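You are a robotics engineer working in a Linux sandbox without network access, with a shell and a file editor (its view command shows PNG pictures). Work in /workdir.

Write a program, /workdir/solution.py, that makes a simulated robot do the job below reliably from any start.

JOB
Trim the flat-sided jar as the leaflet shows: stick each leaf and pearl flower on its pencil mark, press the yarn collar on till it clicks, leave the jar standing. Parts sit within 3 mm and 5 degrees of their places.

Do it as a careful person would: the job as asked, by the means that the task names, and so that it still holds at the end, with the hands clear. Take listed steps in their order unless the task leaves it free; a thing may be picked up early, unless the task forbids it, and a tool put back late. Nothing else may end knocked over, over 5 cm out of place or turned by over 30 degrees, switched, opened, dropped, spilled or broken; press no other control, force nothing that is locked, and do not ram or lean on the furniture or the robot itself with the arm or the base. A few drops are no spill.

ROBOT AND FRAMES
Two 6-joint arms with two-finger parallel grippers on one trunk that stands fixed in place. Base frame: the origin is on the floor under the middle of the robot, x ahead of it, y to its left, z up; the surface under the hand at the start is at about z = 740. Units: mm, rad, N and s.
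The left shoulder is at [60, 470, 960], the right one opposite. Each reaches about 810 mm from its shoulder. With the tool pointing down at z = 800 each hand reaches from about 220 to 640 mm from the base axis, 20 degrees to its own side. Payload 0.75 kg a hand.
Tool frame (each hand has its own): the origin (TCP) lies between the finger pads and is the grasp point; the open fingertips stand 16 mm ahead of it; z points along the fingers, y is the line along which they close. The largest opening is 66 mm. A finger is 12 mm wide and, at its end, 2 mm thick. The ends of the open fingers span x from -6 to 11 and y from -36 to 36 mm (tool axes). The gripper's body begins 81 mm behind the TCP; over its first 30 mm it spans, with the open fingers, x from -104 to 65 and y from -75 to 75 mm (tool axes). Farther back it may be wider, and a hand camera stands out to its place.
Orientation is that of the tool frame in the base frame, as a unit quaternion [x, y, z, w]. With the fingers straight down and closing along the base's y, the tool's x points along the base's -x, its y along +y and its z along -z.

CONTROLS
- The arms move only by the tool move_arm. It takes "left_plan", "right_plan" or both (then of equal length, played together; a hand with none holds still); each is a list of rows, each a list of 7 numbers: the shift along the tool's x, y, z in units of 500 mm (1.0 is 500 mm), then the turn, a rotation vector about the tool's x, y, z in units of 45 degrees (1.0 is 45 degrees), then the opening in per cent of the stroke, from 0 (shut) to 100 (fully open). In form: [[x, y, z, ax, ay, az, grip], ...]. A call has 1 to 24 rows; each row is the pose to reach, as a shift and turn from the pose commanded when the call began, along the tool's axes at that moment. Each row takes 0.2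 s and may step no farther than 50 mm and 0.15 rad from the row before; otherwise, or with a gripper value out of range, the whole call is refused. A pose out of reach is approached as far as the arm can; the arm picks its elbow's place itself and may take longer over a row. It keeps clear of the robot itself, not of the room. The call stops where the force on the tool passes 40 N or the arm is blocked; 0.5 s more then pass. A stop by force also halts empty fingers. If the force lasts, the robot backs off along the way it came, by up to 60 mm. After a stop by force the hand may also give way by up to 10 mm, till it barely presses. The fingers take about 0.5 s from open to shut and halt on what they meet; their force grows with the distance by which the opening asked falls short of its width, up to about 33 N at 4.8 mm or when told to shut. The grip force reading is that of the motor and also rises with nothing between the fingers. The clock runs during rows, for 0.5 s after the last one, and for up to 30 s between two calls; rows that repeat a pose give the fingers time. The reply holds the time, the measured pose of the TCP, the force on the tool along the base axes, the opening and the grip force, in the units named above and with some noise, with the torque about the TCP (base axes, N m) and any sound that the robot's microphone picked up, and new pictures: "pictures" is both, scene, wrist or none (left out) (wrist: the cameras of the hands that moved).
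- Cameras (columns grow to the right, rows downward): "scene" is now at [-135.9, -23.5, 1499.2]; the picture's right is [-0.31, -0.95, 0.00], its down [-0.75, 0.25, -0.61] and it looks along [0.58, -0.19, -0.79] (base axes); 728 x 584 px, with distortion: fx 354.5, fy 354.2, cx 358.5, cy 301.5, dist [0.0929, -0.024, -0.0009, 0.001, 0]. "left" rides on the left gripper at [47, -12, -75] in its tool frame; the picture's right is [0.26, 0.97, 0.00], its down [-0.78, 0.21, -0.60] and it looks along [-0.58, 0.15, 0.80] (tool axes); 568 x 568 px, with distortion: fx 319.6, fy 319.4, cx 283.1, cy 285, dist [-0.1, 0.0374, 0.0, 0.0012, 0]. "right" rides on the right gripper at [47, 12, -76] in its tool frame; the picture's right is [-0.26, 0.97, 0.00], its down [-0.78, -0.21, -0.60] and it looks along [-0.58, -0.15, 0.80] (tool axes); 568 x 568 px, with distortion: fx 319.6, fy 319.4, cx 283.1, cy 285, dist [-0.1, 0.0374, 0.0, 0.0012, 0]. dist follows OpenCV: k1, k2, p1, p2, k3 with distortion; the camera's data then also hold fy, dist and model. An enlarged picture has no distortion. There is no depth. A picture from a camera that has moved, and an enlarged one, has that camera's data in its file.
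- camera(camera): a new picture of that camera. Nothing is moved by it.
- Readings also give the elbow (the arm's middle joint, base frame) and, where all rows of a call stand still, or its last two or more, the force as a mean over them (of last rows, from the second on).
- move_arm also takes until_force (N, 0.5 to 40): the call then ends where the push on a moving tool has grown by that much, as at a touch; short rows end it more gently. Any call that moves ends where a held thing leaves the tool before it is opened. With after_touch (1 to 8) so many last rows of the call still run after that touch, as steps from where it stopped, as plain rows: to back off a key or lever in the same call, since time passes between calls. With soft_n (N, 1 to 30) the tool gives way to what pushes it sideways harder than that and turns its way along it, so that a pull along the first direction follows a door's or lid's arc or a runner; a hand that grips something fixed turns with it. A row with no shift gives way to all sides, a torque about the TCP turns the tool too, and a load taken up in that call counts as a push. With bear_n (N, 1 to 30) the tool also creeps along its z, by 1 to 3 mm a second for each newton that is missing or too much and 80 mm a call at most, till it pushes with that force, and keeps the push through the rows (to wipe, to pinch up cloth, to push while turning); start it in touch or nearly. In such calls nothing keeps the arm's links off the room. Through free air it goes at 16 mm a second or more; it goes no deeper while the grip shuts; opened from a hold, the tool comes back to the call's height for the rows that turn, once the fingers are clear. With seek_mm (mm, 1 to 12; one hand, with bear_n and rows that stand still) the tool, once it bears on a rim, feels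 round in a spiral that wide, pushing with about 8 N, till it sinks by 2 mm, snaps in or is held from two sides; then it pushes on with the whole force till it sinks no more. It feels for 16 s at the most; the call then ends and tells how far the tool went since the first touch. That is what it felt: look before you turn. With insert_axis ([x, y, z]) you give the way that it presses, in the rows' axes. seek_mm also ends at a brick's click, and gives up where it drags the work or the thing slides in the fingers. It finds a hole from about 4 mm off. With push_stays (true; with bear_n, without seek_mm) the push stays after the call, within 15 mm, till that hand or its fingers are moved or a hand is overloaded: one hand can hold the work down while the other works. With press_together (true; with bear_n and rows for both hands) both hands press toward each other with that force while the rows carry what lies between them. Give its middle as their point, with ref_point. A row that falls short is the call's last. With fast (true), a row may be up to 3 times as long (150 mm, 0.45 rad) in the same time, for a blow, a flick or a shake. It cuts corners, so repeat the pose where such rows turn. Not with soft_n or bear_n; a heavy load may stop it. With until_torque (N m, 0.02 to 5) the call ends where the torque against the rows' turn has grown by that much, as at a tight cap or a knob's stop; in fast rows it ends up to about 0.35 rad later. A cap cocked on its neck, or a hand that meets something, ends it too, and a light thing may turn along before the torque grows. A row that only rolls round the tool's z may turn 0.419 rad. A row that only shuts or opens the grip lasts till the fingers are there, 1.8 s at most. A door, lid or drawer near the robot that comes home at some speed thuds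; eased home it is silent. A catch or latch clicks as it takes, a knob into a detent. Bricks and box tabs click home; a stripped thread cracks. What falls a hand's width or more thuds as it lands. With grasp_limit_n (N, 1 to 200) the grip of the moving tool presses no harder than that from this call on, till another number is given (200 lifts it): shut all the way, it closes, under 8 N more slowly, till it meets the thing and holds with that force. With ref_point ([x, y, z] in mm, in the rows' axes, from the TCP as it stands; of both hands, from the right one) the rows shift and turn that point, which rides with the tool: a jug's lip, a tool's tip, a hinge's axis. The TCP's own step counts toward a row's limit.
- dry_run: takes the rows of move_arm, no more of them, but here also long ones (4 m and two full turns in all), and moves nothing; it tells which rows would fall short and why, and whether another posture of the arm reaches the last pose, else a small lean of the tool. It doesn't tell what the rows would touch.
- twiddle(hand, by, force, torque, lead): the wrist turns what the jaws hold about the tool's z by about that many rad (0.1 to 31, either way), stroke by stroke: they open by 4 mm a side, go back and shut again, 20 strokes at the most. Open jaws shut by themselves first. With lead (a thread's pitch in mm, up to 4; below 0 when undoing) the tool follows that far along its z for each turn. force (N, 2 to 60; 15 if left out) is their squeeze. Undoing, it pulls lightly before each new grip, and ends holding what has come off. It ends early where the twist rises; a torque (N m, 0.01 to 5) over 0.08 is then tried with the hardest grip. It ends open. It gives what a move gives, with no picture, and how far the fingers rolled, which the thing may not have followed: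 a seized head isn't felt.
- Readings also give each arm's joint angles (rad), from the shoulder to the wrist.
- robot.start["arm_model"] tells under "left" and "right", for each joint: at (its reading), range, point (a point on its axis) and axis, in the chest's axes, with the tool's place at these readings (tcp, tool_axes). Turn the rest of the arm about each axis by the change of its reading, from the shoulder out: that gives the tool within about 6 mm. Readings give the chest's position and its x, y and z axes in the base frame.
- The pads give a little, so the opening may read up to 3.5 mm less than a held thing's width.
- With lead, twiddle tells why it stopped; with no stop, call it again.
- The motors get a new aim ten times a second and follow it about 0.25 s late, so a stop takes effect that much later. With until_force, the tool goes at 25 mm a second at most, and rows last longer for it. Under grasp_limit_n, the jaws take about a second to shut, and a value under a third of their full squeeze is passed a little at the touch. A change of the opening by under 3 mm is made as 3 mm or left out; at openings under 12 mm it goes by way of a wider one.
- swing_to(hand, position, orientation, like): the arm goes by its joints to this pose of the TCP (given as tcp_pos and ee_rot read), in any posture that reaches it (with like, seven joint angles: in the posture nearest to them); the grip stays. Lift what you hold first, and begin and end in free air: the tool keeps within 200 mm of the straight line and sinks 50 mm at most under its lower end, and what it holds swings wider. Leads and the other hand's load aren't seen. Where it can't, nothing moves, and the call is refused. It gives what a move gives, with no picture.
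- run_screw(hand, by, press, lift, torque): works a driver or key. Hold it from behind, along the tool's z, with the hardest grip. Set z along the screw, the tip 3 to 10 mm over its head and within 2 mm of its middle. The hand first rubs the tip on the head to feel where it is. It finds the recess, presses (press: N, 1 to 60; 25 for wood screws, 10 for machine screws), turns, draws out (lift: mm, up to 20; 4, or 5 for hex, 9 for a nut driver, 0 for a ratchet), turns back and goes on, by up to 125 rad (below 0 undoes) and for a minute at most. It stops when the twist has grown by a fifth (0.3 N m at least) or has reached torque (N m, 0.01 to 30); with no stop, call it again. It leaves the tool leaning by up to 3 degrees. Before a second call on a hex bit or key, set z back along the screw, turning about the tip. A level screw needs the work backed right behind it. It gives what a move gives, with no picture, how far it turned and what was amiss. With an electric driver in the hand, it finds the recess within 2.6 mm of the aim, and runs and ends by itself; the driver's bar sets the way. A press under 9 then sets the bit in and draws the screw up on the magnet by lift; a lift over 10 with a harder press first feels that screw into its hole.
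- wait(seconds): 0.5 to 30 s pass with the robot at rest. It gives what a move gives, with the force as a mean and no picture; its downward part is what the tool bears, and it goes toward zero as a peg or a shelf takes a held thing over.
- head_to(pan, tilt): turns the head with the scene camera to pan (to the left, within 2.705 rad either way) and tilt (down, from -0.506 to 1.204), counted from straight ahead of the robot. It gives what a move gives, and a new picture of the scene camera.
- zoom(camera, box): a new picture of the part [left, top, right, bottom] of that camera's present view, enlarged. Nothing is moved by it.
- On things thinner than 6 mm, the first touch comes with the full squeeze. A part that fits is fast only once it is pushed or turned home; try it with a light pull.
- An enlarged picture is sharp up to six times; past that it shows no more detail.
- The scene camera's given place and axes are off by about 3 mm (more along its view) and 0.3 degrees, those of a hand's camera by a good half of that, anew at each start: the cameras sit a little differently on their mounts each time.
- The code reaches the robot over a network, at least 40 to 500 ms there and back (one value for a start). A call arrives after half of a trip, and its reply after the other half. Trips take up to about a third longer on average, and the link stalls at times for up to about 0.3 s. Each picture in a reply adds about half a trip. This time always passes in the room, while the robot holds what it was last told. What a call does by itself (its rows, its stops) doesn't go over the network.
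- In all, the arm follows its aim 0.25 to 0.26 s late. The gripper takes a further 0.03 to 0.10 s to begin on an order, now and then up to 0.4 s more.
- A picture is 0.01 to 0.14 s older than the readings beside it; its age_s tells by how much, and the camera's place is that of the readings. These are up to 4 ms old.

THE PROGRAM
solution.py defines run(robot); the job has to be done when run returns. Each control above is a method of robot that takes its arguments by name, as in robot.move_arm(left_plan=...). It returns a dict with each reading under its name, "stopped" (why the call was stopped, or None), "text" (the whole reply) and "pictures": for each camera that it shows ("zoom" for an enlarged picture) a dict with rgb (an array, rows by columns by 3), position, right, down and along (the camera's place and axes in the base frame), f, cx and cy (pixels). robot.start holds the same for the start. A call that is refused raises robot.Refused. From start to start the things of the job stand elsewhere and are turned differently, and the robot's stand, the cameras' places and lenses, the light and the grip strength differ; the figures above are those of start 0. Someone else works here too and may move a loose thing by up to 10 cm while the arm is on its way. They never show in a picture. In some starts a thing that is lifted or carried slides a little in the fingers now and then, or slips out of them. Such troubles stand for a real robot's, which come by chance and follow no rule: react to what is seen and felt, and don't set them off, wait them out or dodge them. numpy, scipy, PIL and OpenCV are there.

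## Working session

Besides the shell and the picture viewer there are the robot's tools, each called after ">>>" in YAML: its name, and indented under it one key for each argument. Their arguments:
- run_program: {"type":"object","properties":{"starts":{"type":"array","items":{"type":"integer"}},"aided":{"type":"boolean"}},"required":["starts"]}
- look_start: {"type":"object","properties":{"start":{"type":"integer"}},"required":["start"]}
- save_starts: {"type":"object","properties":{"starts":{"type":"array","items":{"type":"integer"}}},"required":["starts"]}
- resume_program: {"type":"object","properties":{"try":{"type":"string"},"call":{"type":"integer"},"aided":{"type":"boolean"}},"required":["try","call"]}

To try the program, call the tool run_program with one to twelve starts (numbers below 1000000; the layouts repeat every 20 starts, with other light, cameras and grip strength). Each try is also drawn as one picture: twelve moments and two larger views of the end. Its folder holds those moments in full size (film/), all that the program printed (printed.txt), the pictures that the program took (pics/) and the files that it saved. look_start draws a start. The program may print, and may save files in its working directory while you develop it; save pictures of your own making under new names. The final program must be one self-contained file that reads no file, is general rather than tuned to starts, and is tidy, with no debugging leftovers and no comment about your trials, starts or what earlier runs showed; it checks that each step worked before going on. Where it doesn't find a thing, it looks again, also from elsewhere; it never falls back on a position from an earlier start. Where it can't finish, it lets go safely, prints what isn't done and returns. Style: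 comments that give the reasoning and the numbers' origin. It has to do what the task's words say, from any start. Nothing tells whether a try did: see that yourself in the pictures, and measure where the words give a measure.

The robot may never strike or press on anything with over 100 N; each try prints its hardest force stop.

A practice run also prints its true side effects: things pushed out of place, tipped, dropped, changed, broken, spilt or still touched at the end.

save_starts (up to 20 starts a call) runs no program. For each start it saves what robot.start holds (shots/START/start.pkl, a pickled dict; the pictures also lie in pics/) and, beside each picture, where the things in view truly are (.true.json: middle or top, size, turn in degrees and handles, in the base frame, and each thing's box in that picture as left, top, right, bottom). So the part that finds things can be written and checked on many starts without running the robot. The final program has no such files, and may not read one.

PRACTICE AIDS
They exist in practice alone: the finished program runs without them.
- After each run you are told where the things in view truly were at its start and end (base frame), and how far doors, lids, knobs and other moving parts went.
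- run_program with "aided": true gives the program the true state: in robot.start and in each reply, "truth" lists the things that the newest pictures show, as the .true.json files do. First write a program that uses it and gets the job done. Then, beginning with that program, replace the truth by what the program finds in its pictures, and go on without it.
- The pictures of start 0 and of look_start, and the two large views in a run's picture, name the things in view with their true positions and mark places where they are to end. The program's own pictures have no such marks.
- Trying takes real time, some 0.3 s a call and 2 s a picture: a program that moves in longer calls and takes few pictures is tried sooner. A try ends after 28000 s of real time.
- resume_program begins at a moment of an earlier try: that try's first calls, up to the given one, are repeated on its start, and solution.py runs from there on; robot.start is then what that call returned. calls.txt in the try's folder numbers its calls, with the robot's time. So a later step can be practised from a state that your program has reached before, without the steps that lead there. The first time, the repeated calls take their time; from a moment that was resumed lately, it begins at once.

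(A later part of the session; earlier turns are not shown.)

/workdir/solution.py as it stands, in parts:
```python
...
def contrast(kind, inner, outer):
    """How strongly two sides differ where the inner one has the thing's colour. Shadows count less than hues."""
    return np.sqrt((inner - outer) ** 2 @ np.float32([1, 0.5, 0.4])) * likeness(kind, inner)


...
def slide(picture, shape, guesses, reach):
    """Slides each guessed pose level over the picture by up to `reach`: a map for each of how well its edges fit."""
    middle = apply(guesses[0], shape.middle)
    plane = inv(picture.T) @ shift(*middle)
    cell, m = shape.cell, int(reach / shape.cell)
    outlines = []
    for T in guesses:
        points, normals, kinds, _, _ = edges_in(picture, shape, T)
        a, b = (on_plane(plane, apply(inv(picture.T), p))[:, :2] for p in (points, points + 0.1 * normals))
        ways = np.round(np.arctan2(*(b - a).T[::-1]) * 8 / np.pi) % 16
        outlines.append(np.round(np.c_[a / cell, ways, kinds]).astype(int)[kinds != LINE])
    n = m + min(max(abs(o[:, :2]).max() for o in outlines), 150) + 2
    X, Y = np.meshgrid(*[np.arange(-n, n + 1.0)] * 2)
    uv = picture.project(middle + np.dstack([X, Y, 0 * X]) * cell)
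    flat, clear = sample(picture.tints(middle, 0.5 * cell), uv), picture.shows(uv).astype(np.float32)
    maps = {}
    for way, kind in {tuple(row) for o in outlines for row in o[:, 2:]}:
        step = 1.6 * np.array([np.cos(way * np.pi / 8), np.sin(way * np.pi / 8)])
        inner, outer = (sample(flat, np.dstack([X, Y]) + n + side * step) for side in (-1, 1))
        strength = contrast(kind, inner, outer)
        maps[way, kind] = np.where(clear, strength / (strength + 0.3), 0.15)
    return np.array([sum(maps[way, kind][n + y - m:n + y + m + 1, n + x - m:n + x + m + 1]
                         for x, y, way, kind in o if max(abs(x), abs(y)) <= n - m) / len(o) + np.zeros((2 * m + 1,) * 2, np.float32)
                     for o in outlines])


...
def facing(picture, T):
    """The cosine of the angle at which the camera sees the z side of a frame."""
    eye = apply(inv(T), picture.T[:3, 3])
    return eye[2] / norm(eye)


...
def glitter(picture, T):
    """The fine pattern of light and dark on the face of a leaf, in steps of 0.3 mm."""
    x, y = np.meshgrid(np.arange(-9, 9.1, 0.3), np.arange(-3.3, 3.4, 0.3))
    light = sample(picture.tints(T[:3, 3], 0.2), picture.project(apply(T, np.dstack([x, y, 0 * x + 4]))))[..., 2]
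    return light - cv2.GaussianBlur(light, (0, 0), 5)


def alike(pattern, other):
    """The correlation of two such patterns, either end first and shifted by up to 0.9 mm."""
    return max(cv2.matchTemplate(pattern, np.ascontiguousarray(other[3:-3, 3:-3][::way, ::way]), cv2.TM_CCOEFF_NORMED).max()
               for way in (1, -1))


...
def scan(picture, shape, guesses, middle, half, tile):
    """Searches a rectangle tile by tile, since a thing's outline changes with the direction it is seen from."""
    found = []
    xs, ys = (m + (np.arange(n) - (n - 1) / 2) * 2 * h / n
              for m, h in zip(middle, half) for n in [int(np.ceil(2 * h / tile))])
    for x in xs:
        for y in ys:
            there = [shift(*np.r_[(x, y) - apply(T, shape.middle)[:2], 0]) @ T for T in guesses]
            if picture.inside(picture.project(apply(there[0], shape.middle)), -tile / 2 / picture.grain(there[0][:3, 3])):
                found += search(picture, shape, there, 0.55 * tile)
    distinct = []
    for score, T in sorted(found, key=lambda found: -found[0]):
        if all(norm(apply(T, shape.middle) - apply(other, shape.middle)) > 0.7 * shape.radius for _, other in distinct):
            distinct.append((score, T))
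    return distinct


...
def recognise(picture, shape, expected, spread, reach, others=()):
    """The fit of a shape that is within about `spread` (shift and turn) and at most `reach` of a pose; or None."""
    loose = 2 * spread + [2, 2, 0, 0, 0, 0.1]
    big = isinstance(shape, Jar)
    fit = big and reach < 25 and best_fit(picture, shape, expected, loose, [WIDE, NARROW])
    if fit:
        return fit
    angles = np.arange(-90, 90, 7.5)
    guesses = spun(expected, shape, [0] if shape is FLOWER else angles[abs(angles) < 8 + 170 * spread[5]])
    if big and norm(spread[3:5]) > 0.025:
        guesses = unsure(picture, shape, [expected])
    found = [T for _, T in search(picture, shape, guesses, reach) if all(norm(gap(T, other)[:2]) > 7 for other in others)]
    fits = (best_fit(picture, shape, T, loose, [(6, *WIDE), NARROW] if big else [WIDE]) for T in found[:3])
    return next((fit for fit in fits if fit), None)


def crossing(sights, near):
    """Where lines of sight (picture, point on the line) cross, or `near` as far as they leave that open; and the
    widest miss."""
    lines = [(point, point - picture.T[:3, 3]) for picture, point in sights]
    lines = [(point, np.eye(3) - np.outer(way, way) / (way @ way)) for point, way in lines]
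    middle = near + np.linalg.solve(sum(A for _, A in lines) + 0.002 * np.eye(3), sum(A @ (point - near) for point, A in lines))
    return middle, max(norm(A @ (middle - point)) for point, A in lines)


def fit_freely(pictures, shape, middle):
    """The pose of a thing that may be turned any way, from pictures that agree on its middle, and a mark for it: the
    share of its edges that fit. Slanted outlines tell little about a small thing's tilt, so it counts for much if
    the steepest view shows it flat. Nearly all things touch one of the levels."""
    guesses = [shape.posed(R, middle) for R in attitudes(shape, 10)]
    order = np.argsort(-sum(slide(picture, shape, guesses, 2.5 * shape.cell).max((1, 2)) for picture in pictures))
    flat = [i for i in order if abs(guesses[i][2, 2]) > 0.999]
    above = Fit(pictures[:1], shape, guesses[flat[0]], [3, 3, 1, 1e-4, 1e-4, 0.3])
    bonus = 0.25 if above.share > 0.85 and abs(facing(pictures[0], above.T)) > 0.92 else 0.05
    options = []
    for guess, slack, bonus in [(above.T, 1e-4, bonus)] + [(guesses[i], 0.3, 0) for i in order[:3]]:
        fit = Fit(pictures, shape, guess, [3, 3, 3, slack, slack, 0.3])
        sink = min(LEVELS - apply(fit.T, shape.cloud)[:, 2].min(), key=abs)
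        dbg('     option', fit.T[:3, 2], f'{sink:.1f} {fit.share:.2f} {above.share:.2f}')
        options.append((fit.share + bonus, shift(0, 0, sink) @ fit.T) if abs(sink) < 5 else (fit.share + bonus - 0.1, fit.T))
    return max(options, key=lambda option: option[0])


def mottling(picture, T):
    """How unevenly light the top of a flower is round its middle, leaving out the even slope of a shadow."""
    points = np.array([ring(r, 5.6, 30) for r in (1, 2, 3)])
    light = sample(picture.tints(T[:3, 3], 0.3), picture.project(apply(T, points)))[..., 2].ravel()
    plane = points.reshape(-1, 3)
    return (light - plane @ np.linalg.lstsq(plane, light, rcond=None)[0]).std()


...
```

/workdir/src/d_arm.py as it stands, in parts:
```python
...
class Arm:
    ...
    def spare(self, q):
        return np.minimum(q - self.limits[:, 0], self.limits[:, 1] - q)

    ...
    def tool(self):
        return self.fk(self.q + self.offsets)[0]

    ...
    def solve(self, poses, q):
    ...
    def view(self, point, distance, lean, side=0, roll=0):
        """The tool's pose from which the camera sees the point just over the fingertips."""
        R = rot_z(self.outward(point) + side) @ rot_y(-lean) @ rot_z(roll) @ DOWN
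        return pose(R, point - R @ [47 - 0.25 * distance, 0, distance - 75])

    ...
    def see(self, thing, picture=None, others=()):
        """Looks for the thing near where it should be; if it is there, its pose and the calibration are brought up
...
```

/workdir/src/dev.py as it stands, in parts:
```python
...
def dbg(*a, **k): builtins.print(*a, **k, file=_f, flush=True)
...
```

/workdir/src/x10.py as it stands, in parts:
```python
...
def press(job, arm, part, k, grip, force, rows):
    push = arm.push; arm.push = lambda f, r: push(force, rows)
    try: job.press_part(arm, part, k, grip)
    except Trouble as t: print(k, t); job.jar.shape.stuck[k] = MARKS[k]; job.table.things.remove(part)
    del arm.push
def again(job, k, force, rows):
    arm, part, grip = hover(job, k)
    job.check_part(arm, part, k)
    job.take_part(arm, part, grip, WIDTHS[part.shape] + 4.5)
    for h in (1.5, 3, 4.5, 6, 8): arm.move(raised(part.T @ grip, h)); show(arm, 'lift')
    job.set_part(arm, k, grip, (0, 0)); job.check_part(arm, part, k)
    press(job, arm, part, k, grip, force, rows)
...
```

```bash
mkdir -p /workdir/fin && cd /workdir/fin && cat > a_geom.py <<'EOF'
"""Trims the flat-sided jar in the leaflet's order: three leaves, two upper flowers, two lower flowers, the collar.

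A part sticks only once it is pressed, and a standing jar would give way to that press. So the jar is laid on its
back, the parts are put on their marks from above and pressed against the table, and the jar is stood up again for
the collar. The left arm does the leaves and the collar, the right one the flowers: each has its board on its side.

The arms' readings can be 20 mm off, where 3 mm are allowed. Each arm therefore learns the offsets of its joints from
what its own camera sees, and each part is compared with the pencil marks, in one picture, before it is pressed.

Lengths are in mm and forces in N. Poses are 4 x 4 matrices, in the base frame unless another is named. Headings,
leans and tilts are in degrees; joint angles, rotation vectors and their spreads are in radians.
"""
from itertools import combinations, product

import cv2
import numpy as np
from scipy.ndimage import gaussian_filter1d
from scipy.optimize import least_squares
from scipy.spatial import ConvexHull
from scipy.spatial.transform import Rotation

# ---------------------------------------------------------------------------------------------------------- geometry

TABLE = 740.0  # the work surface, as the task gives it
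LEVELS = TABLE + np.array([0, 18, 30, 50])  # what a part can lie on: the table, a board, a post, the lying jar
DOWN = np.diag([-1.0, 1.0, -1.0])  # the tool with its fingers straight down, closing along y


def skew(v):
    """The matrix of the cross product with v."""
    return np.array([[0, -v[2], v[1]], [v[2], 0, -v[0]], [-v[1], v[0], 0]])


def turn(w):
    """The matrix of a rotation vector."""
    return cv2.Rodrigues(np.asarray(w, float))[0]


def rotvec(R):
    return Rotation.from_matrix(R).as_rotvec()


def rot_x(deg):
    return turn([np.radians(deg), 0, 0])


def rot_y(deg):
    return turn([0, np.radians(deg), 0])


def rot_z(deg):
    return turn([0, 0, np.radians(deg)])


def pose(R=np.eye(3), p=(0, 0, 0)):
    T = np.eye(4)
    T[:3, :3], T[:3, 3] = R, p
    return T


def shift(x, y, z):
    return pose(p=(x, y, z))


def raised(T, height):
    return shift(0, 0, height) @ T


def about(T, point, R):
    """The pose T turned by R about a point."""
    return shift(*point) @ pose(R) @ shift(*-point) @ T


def inv(T):
    return pose(T[:3, :3].T, -T[:3, :3].T @ T[:3, 3])


def apply(T, points):
    return np.asarray(points, float) @ T[:3, :3].T + T[:3, 3]


def gap(A, B):
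    """Shift and rotation vector that lead from pose A to pose B, in base axes."""
    return np.r_[B[:3, 3] - A[:3, 3], rotvec(B[:3, :3] @ A[:3, :3].T)]


def between(A, B, f):
    """The pose that is the share f of the way from A to B."""
    d = gap(A, B) * f
    return pose(turn(d[3:]) @ A[:3, :3], A[:3, 3] + d[:3])


def heading(T):
    """The direction of a frame's x axis seen from above."""
    return np.degrees(np.arctan2(T[1, 0], T[0, 0]))


def wrap(deg, period=360):
    return (deg + period / 2) % period - period / 2


def norm(v):
    return float(np.linalg.norm(v))


EOF
cat > b_pic.py <<'EOF'
# ---------------------------------------------------------------------------------------------------------- pictures

class Picture:
    """A picture with its lens, the camera's pose T, and a mask `clear` of where nothing is known to hide the view."""

    def __init__(self, data, cast=0.0):
        self.rgb = np.asarray(data['rgb'])
        self.f = np.array([data['f'], data.get('fy', data['f'])])
        self.c = np.array([data['cx'], data['cy']])
        self.dist = np.array(data.get('dist', np.zeros(5)), float)
        axes = np.array([data['right'], data['down'], data['along']]).T
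        self.T = pose(Rotation.from_matrix(axes).as_matrix(), data['position'])
        self.size = np.array(self.rgb.shape[1::-1])
        self.clear = np.ones(self.rgb.shape[:2], np.float32)
        self.cast, self.blurred = cast, {}

    def pixels(self, points):
        """Pixels of points given in the camera's frame, by OpenCV's lens model."""
        x, y = np.moveaxis(points[..., :2] / np.maximum(points[..., 2:], 1), -1, 0)
        k1, k2, p1, p2, k3 = self.dist
        r = np.minimum(x * x + y * y, 3)  # far outside the picture the polynomial would fold points back in
        g = 1 + r * (k1 + r * (k2 + r * k3))
        bent = [x * g + 2 * p1 * x * y + p2 * (r + 2 * x * x), y * g + p1 * (r + 2 * y * y) + 2 * p2 * x * y]
        return np.stack(bent, -1) * self.f + self.c

    def project(self, points):
        return self.pixels(apply(inv(self.T), points))

    def inside(self, uv, margin=2):
        return ((uv > margin) & (uv < self.size - 1 - margin)).all(-1)

    def shows(self, uv):
        return self.inside(uv, 0) & (sample(self.clear, uv) > 0.5)

    def hide(self, points):
        """Masks what the hull of these points covers."""
        cv2.fillConvexPoly(self.clear, cv2.convexHull(self.project(points).astype(np.int32)), 0)

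    def grain(self, point):
        """The size of a pixel at this point, in mm."""
        return norm(point - self.T[:3, 3]) / self.f[0]

    def tints(self, point, blur):
        """Blueness, greenness and lightness, blurred by `blur` mm at the point. They are logarithms, so that the
        light's strength drops out of differences; the 8 levels added keep the noise of dark pixels small."""
        key = round(2 * np.log2(max(blur / self.grain(point), 0.5)))
        if key not in self.blurred:
            r, g, b = cv2.split(np.log(self.rgb.astype(np.float32) + 8))
            tints = cv2.merge([b - r - self.cast, 2 * g - r - b, (r + g + b) / 3])
            self.blurred[key] = cv2.GaussianBlur(tints, (0, 0), 2 ** (key / 2))
        return self.blurred[key]

    def grey_cast(self):
        """The blueness that this camera and light give to light grey things, such as the table and the leaflet."""
        r, _, b = np.log(self.rgb.reshape(-1, 3).T + 8.0)
        grey = (abs(b - r) < 0.3) & (r > np.median(r))
        return float(np.median((b - r)[grey])) if grey.any() else 0.0

    def box(self, points, margin):
        """The box to enlarge so that it holds the points; no smaller than the sixth up to which it is sharp."""
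        points = np.reshape(points, (-1, 3))
        uv = self.project(points)
        half = np.ptp(uv, axis=0) / 2 + margin * self.f / norm(points.mean(0) - self.T[:3, 3])
        half = (self.size - 2) * np.clip((half / self.size).max(), 1 / 12, 1 / 2)
        middle = np.clip((uv.min(0) + uv.max(0)) / 2, half, self.size - 1 - half)
        return [int(b) for b in (*(middle - half), *(middle + half))]


def sample(image, uv):
    uv = uv.astype(np.float32)
    return cv2.remap(image, uv[..., 0], uv[..., 1], cv2.INTER_LINEAR, borderMode=cv2.BORDER_REPLICATE)


def on_plane(C, rays):
    """Where rays (camera frame) meet the plane z = 0 of the frame C, in that frame."""
    back = inv(C)
    d = rays @ back[:3, :3].T
    return back[:3, 3] - d * (back[2, 3] / d[..., 2:])


# The three straight edges of a fingertip that the hand's camera sees (end, far side, near side), measured in its
# pictures: a point, the direction, the span along it and the outward side. Tool frame, with y counted from the pad.
FINGER_EDGES = [((0, -0.05, 16), (1, 0, 0), (0, 7.5), (0, -1, 0)),
                ((-1.06, -0.1, 16), (-0.357, 0.101, -1), (2, 22), (-1, -1, 0)),
                ((8.74, 2.11, 16), (0.205, 0.442, -1), (1.5, 10), (1, 0, 0))]


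def finger_outline(picture, mount, opening):
    """48 pixels on the fingertips' outline and its outward normals there, for a camera at `mount` on the tool."""
    rows = []
    for side in (-1, 1):
        for start, way, span, out in FINGER_EDGES:
            for t in np.linspace(*span, 8):
                p = np.add(start, np.multiply(way, t)) + [0, opening / 2, 0]
                rows.append(np.array([p, p + np.multiply(way, 0.1), p + np.multiply(out, 0.1)]) * [1, side, 1])
    uv, ahead, outward = np.moveaxis(picture.pixels(apply(inv(mount), np.array(rows))), 1, 0)
    normal = (ahead - uv)[:, ::-1] * [1, -1]
    normal /= np.linalg.norm(normal, axis=1)[:, None]
    return uv, normal * np.sign(((outward - uv) * normal).sum(1))[:, None]


def between_fingers(picture, mount, opening):
    """A mask of the part of a hand's picture that its fingers leave free, with about 0.4 mm to spare."""
    clear = np.ones(picture.rgb.shape[:2], np.uint8)
    (far, far_way), (near, near_way) = [np.array(edge[:2]) for edge in FINGER_EDGES[1:]]
    corners = np.array([far + [-0.7, -0.3, 0.4], near + [0.3, -2.5, 0.4], near + 22 * near_way + [0.4, -0.4, 0],
                        near + 70 * near_way, (0, 100, -50), (-25, 100, -50), far + 70 * far_way - [0.5, 0, 0]])
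    for side in (-1, 1):
        points = apply(inv(mount), (corners + [0, opening / 2, 0]) * [1, side, 1])
        uv = points[:, :2] / np.maximum(points[:, 2:], 5) * picture.f + picture.c
        cv2.fillConvexPoly(clear, cv2.convexHull(uv.astype(np.int32)), 0)
    return clear.astype(np.float32)


def fit_mount(views, mount):
    """The camera's true pose on the gripper, from (picture, opening) views of the dark fingertips, and the share of
    their outline that then fits to a pixel."""
    images = [cv2.GaussianBlur(np.log(p.rgb.astype(np.float32).sum(2) + 20), (0, 0), 0.8) for p, _ in views]
    spread = np.r_[2, 2, 6, 0.004, 0.004, 0.004]  # how far the task says that it may be off, most along its view

    def moved(x):
        return mount @ pose(turn(x[3:]), x[:3])

    def darkness(x):
        total = 0
        for (picture, opening), image in zip(views, images):
            uv, normal = finger_outline(picture, moved(x), opening)
            sides = sample(image, uv[:, None] + np.array([-4, 4])[:, None] * normal[:, None])
            total += np.clip(sides[:, 1] - sides[:, 0], 0, 0.4).mean()
        return total

    def misses(x, found):
        out = []
        for (picture, opening), (edge, seen) in zip(views, found):
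            uv, normal = finger_outline(picture, moved(x), opening)
            out.append(((edge - uv) * normal).sum(1)[seen])
        return np.concatenate(out)

    # A grid over twice that spread gets near. Then each point looks, ever fewer pixels far, for the steepest rise.
    grid = [np.r_[a, b, c, 0, 0, 0] for a in np.arange(-4.5, 5, 1.5) for b in np.arange(-4.5, 5, 1.5)
            for c in np.arange(-12, 13, 3)]
    x = max(grid, key=darkness)
    for reach in (12, 6, 3):
        found = []
        for (picture, opening), image in zip(views, images):
            uv, normal = finger_outline(picture, moved(x), opening)
            t = np.arange(-reach - 1, reach + 1.01, 0.1)
            level = sample(np.exp(image), uv[:, None] + t[:, None] * normal[:, None])
            rise = level[:, 20:] - level[:, :-20]
            seen = (rise.max(1) > 0.15 * level[:, 0]) & picture.inside(uv, reach + 2)
            found.append((uv + t[rise.argmax(1) + 10, None] * normal, seen))
        x = least_squares(lambda x: np.r_[misses(x, found) / 0.5, x / spread], x, x_scale=spread, loss='soft_l1').x
    return moved(x), (abs(misses(x, found)) < 1).sum() / (48 * len(views))


EOF
cat > c_shapes.py <<'EOF'
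# ------------------------------------------------------------------------------------------------------------ shapes
# All sizes are measured on the things, in enlarged pictures. The jar's frame lies in its marked side, with its origin
# at the middle of the foot, y up the jar and z out of it. A part's frame lies in its glued side, with z to its face.

BLUE, NAVY, PALE, WOOD, LINE = range(5)  # what lies inside an edge; LINE is a pencil line
# The pencil marks in the leaflet's order: the fan of three leaves, the two upper flowers and the two lower ones.
MARKS = [pose(rot_z(angle), (x, y, 0)) for x, y, angle in [
    (-19.5, 80, 112), (0, 83, 90), (19.5, 80, 68), (-16.5, 44, 90), (16.5, 44, 90), (-16.5, 19, 90), (16.5, 19, 90)]]
NECK = np.array([0, 122.0, -25])  # a point of the jar's axis inside its neck
SEAT = pose(rot_x(-90), (0, 121, -25))  # the collar when it is home


def ring(radius, z, n=24):
    t = np.arange(n) * 2 * np.pi / n
    return np.c_[radius * np.cos(t), radius * np.sin(t), np.full(n, z)]


def rounded(half_x, half_y, radius, z):
    """A rectangle with round corners."""
    t = np.radians((np.arange(4)[:, None] * 90 + np.linspace(0, 90, 5)).ravel())
    corner = np.repeat([(1, 1), (-1, 1), (-1, -1), (1, -1)], 5, axis=0) * [half_x - radius, half_y - radius]
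    return np.c_[corner + radius * np.c_[np.cos(t), np.sin(t)], np.full(20, z)]


def lens(half_length, half_width, z):
    """A leaf shape of two arcs, long along x."""
    r = (half_length ** 2 + half_width ** 2) / (2 * half_width)
    t = np.linspace(-1, 1, 13)[:-1] * np.arcsin(half_length / r)
    arc = np.c_[-r * np.sin(t), r * np.cos(t) - r + half_width, np.full(12, z)]
    return np.vstack([arc, arc * [-1, -1, 1]])


def along(loop, n, kind, spread, on_face=False):
    """n edge points on a closed line that has the thing on its left. Each row holds the point, the line's direction,
    the kind of edge, its error in mm, and whether it is a detail on the jar's marked side."""
    sides = np.roll(loop, -1, 0) - loop
    lengths = np.linalg.norm(sides, axis=1) + 1e-9
    ends = np.cumsum(lengths)
    s = (np.arange(n) + 0.5) / n * ends[-1]
    i = np.searchsorted(ends, s)
    ways = sides[i] / lengths[i, None]
    return np.c_[loop[i] + ways * (s - ends[i] + lengths[i])[:, None], ways, np.tile([kind, spread, on_face], (n, 1))]


def flatten(points, eye):
    """The points as an eye sees them, in a picture whose axes turn the same way as x and y do from above."""
    z = eye - points.mean(0)
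    x = np.cross([0.3, 0.5, 0.1], z)  # any direction across the line of sight will do
    axes = np.array([x, np.cross(z, x), z])
    seen = (points - eye) @ (axes / np.linalg.norm(axes, axis=1)[:, None]).T
    return (-1000 * seen[:, :2] / seen[:, 2:]).astype(np.float32)


def silhouette(cloud, eye):
    return cloud[cv2.convexHull(flatten(cloud, eye), returnPoints=False)[:, 0]]


class Shape:
    """A convex thing: its points, the colour inside its outline, the size of a step in searching for it (a tenth of
    a small thing's half width), how far its true outline strays from this one, and the turn after which it looks the
    same again."""

    def __init__(self, cloud, kind=None, cell=None, spread=None, period=180):
        self.cloud, self.kind, self.cell, self.spread, self.period = cloud, kind, cell, spread, period
        self.middle = (cloud.min(0) + cloud.max(0)) / 2
        self.radius = np.linalg.norm(cloud - self.middle, axis=1).max()
        self.planes = np.unique(ConvexHull(cloud).equations.round(4), axis=0)

    def distance(self, T, points):
        """How far points are at least from the thing when it is at T; below 0 inside it."""
        return (apply(inv(T), points) @ self.planes[:, :3].T + self.planes[:, 3]).max(-1)

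    def posed(self, R, middle):
        return pose(R, middle) @ shift(*-self.middle)

    def turned_over(self, T):
        return T @ self.posed(rot_x(180), self.middle)

    def edges(self, eye):
        """The edge points that an eye at this place in the thing's frame should see."""
        return along(silhouette(self.cloud, eye), 48, self.kind, self.spread)


class Leaf(Shape):
    """28 by 11 mm and 4 mm thick."""

    def __init__(self):
        super().__init__(np.vstack([lens(13.9, 5.4, 4), lens(13.9, 5.4, 0.3)]), NAVY, 0.6, 0.25)

    def edges(self, eye):
        """Seen steeply, from within 30 degrees, the glossy wall mirrors what is round it and only the face shows."""
        face = self.cloud[:24] if eye[2] > 0 else self.cloud[24:]
        return along(silhouette(face if abs(eye[2]) > 0.85 * norm(eye) else self.cloud, eye), 48, NAVY, self.spread)


class Collar(Shape):
    """A ring 50 mm across and 16 mm high. It goes on at any turn, so its period is just the step in which turns are
    tried."""

    def __init__(self):
        super().__init__(np.vstack([ring(25.2, -7), ring(25.2, 7), ring(24, 8), ring(24, -8)]), BLUE, 1.0, 0.3, 30)

    def edges(self, eye):
        """The outline, and that of the hole as far as one can see through it."""
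        rims = [ring(21.3, z * np.sign(eye[2])) for z in (6.5, -6.5)]
        found = [super().edges(eye)]
        for rim, other in (rims, rims[::-1]):
            rows = along(rim[::-1] if eye[2] > 0 else rim, 28, BLUE, 0.4)
            flat = flatten(np.vstack([other, rows[:, :3]]), eye)
            found.append(rows[[cv2.pointPolygonTest(flat[:24], tuple(p), False) > 0 for p in flat[24:].tolist()]])
        return np.vstack(found)


class Jar(Shape):
    """The body, 76 by 50 by 112 mm, blue up to 59 mm and white above. The glass neck is too faint to go by.
    `stuck` holds the poses of the parts on it by their marks' numbers, `neck` the width at which it is gripped."""

    UPRIGHT = pose(rot_x(-90), (0, 0, -25))  # from a frame with z along the jar's axis

    def __init__(self):
        levels = [(0, 3), (3, 0), (59, 0), (106, 0), (112, 5)]  # heights, and how far the wall is drawn in there
        cloud = np.vstack([rounded(38 - inset, 25 - inset, 9.5 - inset, height) for height, inset in levels])
        super().__init__(apply(self.UPRIGHT, cloud), BLUE, 1.6, 0.6)
        self.stuck, self.neck = {}, 42.0

    def edges(self, eye):
        """The outline, the near side of the border between blue and white, and the marks or the parts on them."""
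        outline = along(silhouette(self.cloud, eye), 72, BLUE, self.spread)
        sight = eye - outline[:, :3]
        across = np.linalg.norm(np.cross(outline[:, 3:6], sight), axis=1)
        outline = outline[across > 0.3 * np.linalg.norm(sight, axis=1)]  # an edge seen end-on is no use
        outline[outline[:, 1] > 59, 6] = PALE
        found, borders = [outline], [rounded(38, 25, 9.5, 59.1)[::-1]]
        if eye[1] < -40:  # from below, the unpainted bottom shows, and the blue ends at its rim
            found, borders = [outline[outline[:, 1] > 2]], borders + [rounded(35, 22, 6.5, 0)]
        for loop in borders:
            border = along(apply(self.UPRIGHT, loop), 60, BLUE, 0.5)
            sight = eye - border[:, :3]
            outward = np.cross([0, 1, 0], border[:, 3:6]) * (1 if border[0, 1] > 1 else -1)
            found.append(border[(outward * sight).sum(1) > 0.2 * np.linalg.norm(sight, axis=1)])
        if eye[2] > 0.3 * norm(eye - self.middle):  # seen flatter than that, the pencil lines run together
            for k, (mark, part) in enumerate(zip(MARKS, PARTS)):
                if k in self.stuck:
                    found.append(along(silhouette(apply(self.stuck[k], part.cloud), eye), 24, part.kind, 0.4, True))
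                else:
                    line = lens(12.6, 4.73, 0) if part is LEAF else ring(5.7, 0)
                    found.append(along(apply(mark, line), 24, LINE, 0.12, True))
        return np.vstack(found)


LEAF = Leaf()
FLOWER = Shape(np.vstack([ring(7.6, 0), ring(7.6, 1), ring(6.6, 4), ring(4.5, 5.6)]), PALE, 0.6, 0.3, 72)  # 5 pearls
COLLAR = Collar()
PARTS = [LEAF] * 3 + [FLOWER] * 4  # what goes on each of the marks
WIDTHS = {LEAF: 11.0, FLOWER: 15.5, COLLAR: 51.0}  # between the jaws
BOARD = Shape(np.vstack([rounded(100, 120, 8, z) for z in (0, 18)]), WOOD, 5.0, 1.0)
LEAFLET = Shape(np.array([(x, y, z) for y in (-210.0, 210) for x, z in ((0, 0), (143, 265), (145, 265))]),
                PALE, 4.0, 1.5)
POSTS = {part: Shape(np.vstack([rounded(half, 3.8, 1, z) for z in (0, -12)]))  # the parts are laid out on these
         for part, half in ((LEAF, 9.5), (FLOWER, 3.8))}
JAR_NECK = Shape(apply(Jar.UPRIGHT, np.vstack([ring(21, v) for v in (110, 129)])))


def attitudes(shape, step):
    """Turns that cover the ways in which a fallen thing can lie, lean or stand, with headings `step` degrees apart."""
    if shape is LEAF:
        return [rot_z(h) @ rot_y(pitch) @ rot_x(roll) for pitch in (0, -25, 25, -55, 55) for roll in (0, 90, -45, 45)
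                for h in range(0, 180, step)]
    tilts = (20, 40, 65, 90) + (115, 145) * (shape is FLOWER)
    return [np.eye(3), rot_x(180)] + [rot_z(h) @ rot_y(tilt) for tilt in tilts for h in range(0, 360, 2 * step)]


def standing(x, y, yaw):
    """The jar upright, with its axis at x, y."""
    R = rot_z(yaw) @ rot_x(90)
    return pose(R, np.array([x, y, TABLE]) + 25 * R[:, 2])


def lying(x, y, yaw):
    """The jar on its back, with its foot at x, y."""
    return pose(rot_z(yaw), (x, y, TABLE + 50))


EOF
cat > c_sight.py <<'EOF'
# ------------------------------------------------------------------------------------------------------------ seeing
# There is no depth, but the sizes are known. So a thing is found by sliding its outline over a picture, and measured
# by fitting its pose till that outline lies on the picture's edges.

WIDE, NARROW = (4, 2.5, 1.5, 1, 0.7), (2.5, 1.5, 1, 0.7)  # how far each round of a fit looks for edges, in cells


def ramp(x, low, high):
    """0 at `low` and 1 at `high`."""
    return np.clip((x - low) / (high - low), 0, 1)


def likeness(kind, tints):
    """How well tints suit a kind of colour. Each ramp lies in the gap between that colour and those round it: the
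    grey table, the brown boards, the pink posts and the dark gripper."""
    blue, green, light = np.moveaxis(tints, -1, 0)
    if kind == BLUE:
        return ramp(blue, 0.1, 0.3)
    if kind == NAVY:  # the jar's blue is greener than the leaves'
        return ramp(blue, 0.1, 0.35) * ramp(green - 0.25 * blue, 0.15, 0.0)
    if kind == WOOD:
        return ramp(blue, -0.2, -0.35) * ramp(green, 0.5, 0.3)
    return ramp(abs(blue), 0.4, 0.25) * ramp(green, -0.25, -0.12) * ramp(light, 3.9, 4.2)


def contrast(kind, inner, outer):
    """How strongly two sides differ where the inner one has the thing's colour. Shadows count less than hues."""
    return np.sqrt((inner - outer) ** 2 @ np.float32([1, 0.5, 0.4])) * likeness(kind, inner)


def edges_in(picture, shape, T):
    """A shape's edge points in the base frame, their outward normals across the line of sight, their kinds and errors,
    and which of them are on the jar's marked side."""
    eye = picture.T[:3, 3]
    rows = shape.edges(apply(inv(T), eye))
    points = apply(T, rows[:, :3])
    normals = np.cross(rows[:, 3:6] @ T[:3, :3].T, eye - points)
    return points, normals / np.linalg.norm(normals, axis=1)[:, None], rows[:, 6], rows[:, 7], rows[:, 8] > 0


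def slide(picture, shape, guesses, reach):
    """Slides each guessed pose level over the picture by up to `reach`: a map for each of how well its edges fit."""
    # The picture is redrawn on a level grid through the thing's middle, where sliding is a plain shift of the outline.
    middle = apply(guesses[0], shape.middle)
    plane = inv(picture.T) @ shift(*middle)
    cell, m = shape.cell, int(reach / shape.cell)
    outlines = []
    for T in guesses:
        points, normals, kinds, _, _ = edges_in(picture, shape, T)
        a, b = (on_plane(plane, apply(inv(picture.T), p))[:, :2] for p in (points, points + 0.1 * normals))
        ways = np.round(np.arctan2(*(b - a).T[::-1]) * 8 / np.pi) % 16
        outlines.append(np.round(np.c_[a / cell, ways, kinds]).astype(int)[kinds != LINE])
    n = m + min(max(abs(o[:, :2]).max() for o in outlines), 150) + 2
    X, Y = np.meshgrid(*[np.arange(-n, n + 1.0)] * 2)
    uv = picture.project(middle + np.dstack([X, Y, 0 * X]) * cell)
    flat, clear = sample(picture.tints(middle, 0.5 * cell), uv), picture.shows(uv).astype(np.float32)
    # One map of edge strength for each of 16 directions and each colour. It levels off, so that a few strong edges
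    # can't outweigh a whole faint outline; hidden places score about as a plain ground does.
    maps = {}
    for way, kind in {tuple(row) for o in outlines for row in o[:, 2:]}:
        step = 1.6 * np.array([np.cos(way * np.pi / 8), np.sin(way * np.pi / 8)])
        inner, outer = (sample(flat, np.dstack([X, Y]) + n + side * step) for side in (-1, 1))
        strength = contrast(kind, inner, outer)
        maps[way, kind] = np.where(clear, strength / (strength + 0.3), 0.15)
    nothing = np.zeros((2 * m + 1,) * 2, np.float32)
    return np.array([sum(maps[way, kind][n + y - m:n + y + m + 1, n + x - m:n + x + m + 1]
                         for x, y, way, kind in o if max(abs(x), abs(y)) <= n - m) / len(o) + nothing
                     for o in outlines])


def search(picture, shape, guesses, reach):
    """The best (score, pose) at each place within `reach` of the guesses that beats a plain ground, the best first."""
    scores, cell = slide(picture, shape, guesses, reach), shape.cell
    best, apart, m = scores.max(0), 2 * int(0.5 * shape.radius / cell) + 1, scores.shape[1] // 2
    peaks = np.argwhere((best == cv2.dilate(best, np.ones((apart, apart)))) & (best > 0.2))
    return sorted(((best[y, x], shift((x - m) * cell, (y - m) * cell, 0) @ guesses[scores[:, y, x].argmax()])
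                   for y, x in peaks), key=lambda found: -found[0])


def scan(picture, shape, guesses, middle, half, tile):
    """Searches a rectangle tile by tile, since a thing's outline changes with the direction it is seen from."""
    found = []
    xs, ys = (m + (np.arange(n) - (n - 1) / 2) * 2 * h / n
              for m, h in zip(middle, half) for n in [int(np.ceil(2 * h / tile))])
    for x in xs:
        for y in ys:
            there = [shift(*np.r_[(x, y) - apply(T, shape.middle)[:2], 0]) @ T for T in guesses]
            margin = -tile / 2 / picture.grain(there[0][:3, 3])
            if picture.inside(picture.project(apply(there[0], shape.middle)), margin):
                found += search(picture, shape, there, 0.55 * tile)  # the tiles overlap a little
    distinct = []
    for score, T in sorted(found, key=lambda found: -found[0]):
        place = apply(T, shape.middle)
        if all(norm(place - apply(other, shape.middle)) > 0.7 * shape.radius for _, other in distinct):
            distinct.append((score, T))
    return distinct


def measure(picture, shape, T, width):
    """Looks `width` mm to both sides of each edge point for the true edge, or pencil line, in the picture. Adds to
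    what edges_in gives the offsets, where an edge was found, and where one could have been."""
    points, normals, kinds, spreads, face = edges_in(picture, shape, T)
    offsets, found, visible = np.zeros(len(points)), np.zeros(len(points), bool), np.zeros(len(points), bool)
    for kind, fine in set(zip(kinds, face)):
        if fine and width > 4.5:  # half a leaf's width: farther out, a mark's other side would be taken for this one
            continue
        rows = np.flatnonzero((kinds == kind) & (face == fine))
        side = max(0.7 if fine else 0.35 * width, 0.4, 1.5 * picture.grain(T[:3, 3]))
        t = np.linspace(-1, 1, 41) * (min(width, 2.5) if fine else width)
        uv = [picture.project(points[rows, None] + (t + s)[:, None] * normals[rows, None]) for s in (-side, 0, side)]
        inner, on, outer = (sample(picture.tints(T[:3, 3], 0.15 if kind == LINE else 0.4 * side), u) for u in uv)
        if kind == LINE:
            strength = np.minimum(inner, outer)[..., 2] - on[..., 2]
        else:
            strength = contrast(kind, inner, outer)
        shown = picture.shows(uv[0]) & picture.shows(uv[2])
        strength = gaussian_filter1d(strength * shown, 1.5, axis=1)
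        # The strongest peak, or the nearer of two like ones; its centre of weight is finer than the samples.
        j = (strength * (1 - 0.3 * (t / t[-1]) ** 2)).argmax(1)
        top = strength[np.arange(len(rows)), j, None]
        weights = np.maximum(strength - 0.6 * top, 0) * (abs(t - t[j, None]) < 1.2 * side) + 1e-9
        offsets[rows] = weights @ t / weights.sum(1)
        visible[rows] = shown[:, 14:27].all(1)
        # Steps of 5 per cent for a line and 10 for an edge stand clear of the cameras' grain.
        found[rows] = visible[rows] & (top[:, 0] > (0.05 if kind == LINE else 0.1)) & (j > 0) & (j < 40)
    return points, normals, kinds, spreads, face, offsets, found, visible


def facing(picture, T):
    """The cosine of the angle at which the camera sees the z side of a frame."""
    eye = apply(inv(T), picture.T[:3, 3])
    return eye[2] / norm(eye)


def petal_turn(picture, T):
    """By how many degrees a flower's five pearls are turned from its x axis, and how strongly they show: on circles
    through them, the lightness is a wave with five crests."""
    points = np.array([ring(r, 4, 60) for r in (3.5, 4.5, 5.5)])
    uv = picture.project(apply(T, points))
    light, shown = sample(picture.tints(T[:3, 3], 0.3), uv)[..., 2], picture.shows(uv)
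    light = (light - gaussian_filter1d(light, 5, mode='wrap')) * shown
    wave = (light * np.exp(5j * np.arctan2(points[..., 1], points[..., 0]))).sum() / max(shown.sum(), 1)
    return np.degrees(np.angle(wave)) / 5, abs(wave)


def mottling(picture, T):
    """How unevenly light the top of a flower is round its middle, leaving out the even slope of a shadow."""
    points = np.array([ring(r, 5.6, 30) for r in (1, 2, 3)])
    light = sample(picture.tints(T[:3, 3], 0.3), picture.project(apply(T, points)))[..., 2].ravel()
    plane = points.reshape(-1, 3)
    return (light - plane @ np.linalg.lstsq(plane, light, rcond=None)[0]).std()


def glitter(picture, T):
    """The fine pattern of light and dark on the face of a leaf, in steps of 0.3 mm."""
    x, y = np.meshgrid(np.arange(-9, 9.1, 0.3), np.arange(-3.3, 3.4, 0.3))
    light = sample(picture.tints(T[:3, 3], 0.2), picture.project(apply(T, np.dstack([x, y, 0 * x + 4]))))[..., 2]
    return light - cv2.GaussianBlur(light, (0, 0), 5)


def alike(pattern, other):
    """The correlation of two such patterns, either end first and shifted by up to 0.9 mm."""
    return max(cv2.matchTemplate(pattern, np.ascontiguousarray(other[3:-3, 3:-3][::way, ::way]),
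                                 cv2.TM_CCOEFF_NORMED).max() for way in (1, -1))


class Fit:
    """The pose T near a guess at which a shape's edges lie on those in the pictures.

    `spread` says how far the guess may be off: a shift of the shape's middle and a turn about it, in base axes.
    `covariance` says the same of the result. `share` is the share of the outline that fits, `face` that of the
    details on the jar's marked side. A seventh unknown lets the outline swell, as blur and glare make it do; without
    it they would be taken for nearness.
    """

    def __init__(self, pictures, shape, guess, spread, widths=WIDE):
        self.shape, self.T = shape, guess
        spread, swell = np.r_[spread, 0.5 * shape.spread], 0.0
        for width in shape.cell * np.array(widths):
            points, normals, kinds, errors, face, offsets, found, visible = (
                np.concatenate(part) for part in zip(*[measure(p, shape, self.T, width) for p in pictures]))
            before, middle = self.T, apply(self.T, shape.middle)
            H = np.c_[normals, np.cross(points - middle, normals), kinds != LINE]
            gone = np.r_[gap(guess @ shift(*shape.middle), before @ shift(*shape.middle)), 0]
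            errors = np.maximum(errors, np.where(face, 0.35, 0.25) * (width - shape.cell))
            x = np.r_[np.zeros(6), swell]
            # Edges that stray by more than `scale` errors fade out. Neighbours err alike, so three count as one.
            for scale in (6, 4, 3, 2, 2, 2):
                weights = found / errors ** 2 / (1 + ((offsets - H @ x) / (scale * errors)) ** 2) ** 2 / 3
                information, pull = H.T @ (weights[:, None] * H), H.T @ (weights * offsets)
                x = np.linalg.solve(information + np.diag(spread ** -2), pull - gone / spread ** 2)
            swell = x[6]
            self.T = shift(*x[:3]) @ about(before, middle, turn(x[3:6]))
        hits = found & (abs(offsets - H @ x) < 2 * errors + 0.1)
        # Fewer than 20 points in view can fit by chance, so they don't count in full.
        self.share, self.face = (hits[rows].sum() / max(visible[rows].sum(), 20) for rows in (~face, face))
        self.face_shown = visible[face].sum() >= 20
        loose = np.r_[50, 50, 50, 0.5, 0.5, 0.5, spread[6]] ** -2  # stands for "unknown" and keeps the inverse finite
        self.covariance = np.linalg.inv(information + np.diag(loose))[:6, :6]
        self.pearls = 1.0
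        if shape in PARTS:  # half a mm on a width of 10: so small a thing tells its distance only to 5 per cent
            ray = self.T[:3, 3] - pictures[-1].T[:3, 3]
            self.covariance[:3, :3] += np.outer(ray, ray) * 0.05 ** 2
        if shape is FLOWER and facing(pictures[-1], self.T) > 0.3:  # it is round, and the pearls tell its turn
            angle, self.pearls = petal_turn(pictures[-1], self.T)
            self.T = self.T @ pose(rot_z(angle))
            self.covariance[5] = self.covariance[:, 5] = 0
            self.covariance[5, 5] = 0.02 ** 2

    @property
    def good(self):
        """A thing in plain view fits by 0.9 or more, and edges met by chance by about half. The marks are so telling
        that with them less of the outline will do."""
        if self.face_shown:
            return self.face > 0.55 and self.share > 0.45
        return self.share > 0.7 and self.pearls > 0.015


def spun(T, shape, angles):
    """The pose T turned about the upright through the shape's middle by each of the angles."""
    return [about(T, apply(T, shape.middle), rot_z(angle)) for angle in angles]


def unsure(picture, shape, guesses):
    """More guesses, for a camera that may be rolled by 8 degrees and 15 mm nearer or farther than it is thought:
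    the task gives up to 6 degrees for an arm that has not yet been calibrated."""
    middle = apply(guesses[0], shape.middle)
    ray = (middle - picture.T[:3, 3]) / norm(middle - picture.T[:3, 3])
    return [shift(*ray * depth) @ about(T, middle, turn(ray * np.radians(roll)))
            for T in guesses for depth in (0, -13, 13) for roll in (0, -4, 4, -8, 8)]


def best_fit(picture, shape, guess, spread, searches):
    """The best of the good fits that look so far for edges, or None. A wide one can be drawn off by a shadow."""
    fits = [Fit([picture], shape, guess, spread, widths) for widths in searches]
    return max((fit for fit in fits if fit.good), key=lambda fit: fit.share + fit.face, default=None)


def recognise(picture, shape, expected, spread, reach, others=()):
    """The fit of a shape that is within about `spread` (shift and turn) and at most `reach` of a pose; or None.
    What lies within 7 mm, less than a part's width, of the poses `others` is one of those things."""
    loose = 2 * spread + [2, 2, 0, 0, 0, 0.1]
    big = isinstance(shape, Jar)
    fit = big and reach < 25 and best_fit(picture, shape, expected, loose, [WIDE, NARROW])
    if fit:
        return fit
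    angles = np.arange(-90, 90, 7.5)  # those within three spreads (170 degrees to the radian) are tried
    guesses = spun(expected, shape, [0] if shape is FLOWER else angles[abs(angles) < 8 + 170 * spread[5]])
    if big and norm(spread[3:5]) > 0.025:
        guesses = unsure(picture, shape, [expected])
    found = [T for _, T in search(picture, shape, guesses, reach)
             if all(norm(gap(T, other)[:2]) > 7 for other in others)]
    fits = (best_fit(picture, shape, T, loose, [(6, *WIDE), NARROW] if big else [WIDE]) for T in found[:3])
    return next((fit for fit in fits if fit), None)


def crossing(sights, near):
    """Where lines of sight (picture, point on the line) cross, or `near` as far as they leave that open; and the
    widest miss."""
    lines = [(point, point - picture.T[:3, 3]) for picture, point in sights]
    lines = [(point, np.eye(3) - np.outer(way, way) / (way @ way)) for point, way in lines]
    middle = near + np.linalg.solve(sum(A for _, A in lines) + 0.002 * np.eye(3),
                                    sum(A @ (point - near) for point, A in lines))
    return middle, max(norm(A @ (middle - point)) for point, A in lines)


def fit_freely(pictures, shape, middle):
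    """A mark for a thing that may be turned any way, and its pose, from pictures that agree on its middle. The mark
    is the share of its edges that fit. Slanted outlines tell little about a small thing's tilt, so it counts for much
    if the steepest view shows it flat, and for something if it touches one of the levels, as nearly all things do."""
    guesses = [shape.posed(R, middle) for R in attitudes(shape, 10)]
    order = np.argsort(-sum(slide(picture, shape, guesses, 2.5 * shape.cell).max((1, 2)) for picture in pictures))
    flat = [i for i in order if abs(guesses[i][2, 2]) > 0.999]
    above = Fit(pictures[:1], shape, guesses[flat[0]], [3, 3, 1, 1e-4, 1e-4, 0.3])
    bonus = 0.25 if above.share > 0.85 and abs(facing(pictures[0], above.T)) > 0.92 else 0.05
    options = []
    for guess, slack, bonus in [(above.T, 1e-4, bonus)] + [(guesses[i], 0.3, 0) for i in order[:3]]:
        fit = Fit(pictures, shape, guess, [3, 3, 3, slack, slack, 0.3])
        sink = min(LEVELS - apply(fit.T, shape.cloud)[:, 2].min(), key=abs)
        dbg('     option', fit.T[:3, 2], f'{sink:.1f} {fit.share:.2f} {above.share:.2f}')
        options.append((fit.share + bonus, raised(fit.T, sink)) if abs(sink) < 5 else (fit.share + bonus - 0.1, fit.T))
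    return max(options, key=lambda option: option[0])


EOF
cat ../m1.txt | cut -c1-110 | tail -20; cat ../m2.txt | cut -c1-200
```

```text
0  OK 264 leaflet -118 [332.  -8.] 30 bed 362,-92,30 0s Cr[ 374. -114.] Tr Tr Cr[332.  -8.] []
1  OK 279 leaflet -150 [332.  -2.] 25 bed 350,-92,25 0s Cr[ 361. -115.] Tr Tr Cr[332.  -2.] Rl 0 to -45 []
2  OK 266 leaflet -150 [368.  -2.] 40 bed 416,-62,40 0s Cr[432. -81.] Tr Tr Cr[368.  -2.] []
3  OK 268 leaflet -150 [368.  -2.] 35 bed 416,-68,35 0s Cr[430. -88.] Tr Tr Cr[368.  -2.] ['added']
4  OK 267 leaflet -150 [368.  -2.] 40 bed 416,-62,40 0s Cr[432. -81.] Tr Tr Cr[368.  -2.] ['added']
5  OK 266 leaflet -150 [368.  -2.] 45 bed 416,-68,45 0s Cr[434. -86.] Tr Tr Cr[368.  -2.] []
6  OK 265 leaflet -150 [332.  -2.] 35 bed 392,-50,35 2s Cr[406. -70.] Tr Tr Cr[332.  -2.] []
7  OK 261 leaflet -67 [332.  -2.] 30 bed 362,-92,30 0s Cr[ 374. -114.] Tr Tr Cr[332.  -2.] []
8  OK 266 leaflet -150 [332.  -2.] 25 bed 350,-92,25 0s Cr[ 361. -115.] Tr Tr Cr[332.  -2.] []
9  OK 268 leaflet -150 [368.  -2.] 35 bed 416,-68,35 0s Cr[430. -88.] Tr Tr Cr[368.  -2.] []
10  OK 265 leaflet -150 [368.  -2.] 35 bed 416,-68,35 0s Cr[430. -88.] Tr Tr Cr[368.  -2.] []
11  OK 283 leaflet -138 [338.  -2.] 30 bed 368,-80,30 0s Cr[ 380. -102.] Tr Tr Cr[338.  -2.] Rl 0 to -45 ['add
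12  OK 283 leaflet -150 [332.  -2.] 50 bed 434,-56,50 3s Cr[453. -72.] Tr Tr Cr[332.  -2.] Rl 0 to -30 []
13  OK 267 leaflet -124 [332.  -2.] 30 bed 362,-80,30 1s Cr[ 374. -102.] Tr Tr Cr[332.  -2.] ['added']
14  OK 282 leaflet -150 [326. -14.] 25 bed 350,-104,25 0s Cr[ 361. -127.] Tr Tr Cr[326. -14.] Rl 0 to -45 []
15  OK 265 leaflet -150 [362.  -2.] 40 bed 416,-62,40 0s Cr[432. -81.] Tr Tr Cr[362.  -2.] ['added', 'added']
16  OK 267 leaflet -150 [332.  -2.] 30 bed 362,-80,30 1s Cr[ 374. -102.] Tr Tr Cr[332.  -2.] []
1 leaf-down [356.0, 61.0, 742.0] OK 340 leaflet -138 [332.  -2.] 25 the left arm fell short: slipped Rl 0 to -72 Rl 45 to -66 Tr Cr[332.  -2.] Rl 0 to -45 []
2 leaf-down [410.0, 164.0, 760.0] OK 337 leaflet -150 [368.  -2.] 40 the left arm fell short: slipped Rl 38 to -66 Rl 38 to -66 Rl 45 to -66 Tr Cr[368.  -2.] []
3 leaf-down [356.0, 291.0, 760.0] OK 345 leaflet -150 [368.  -2.] 35 the left arm fell short: slipped Rl 38 to -66 Rl 38 to -66 Rl 45 to -66 Tr Cr[368.  -2.] []
```

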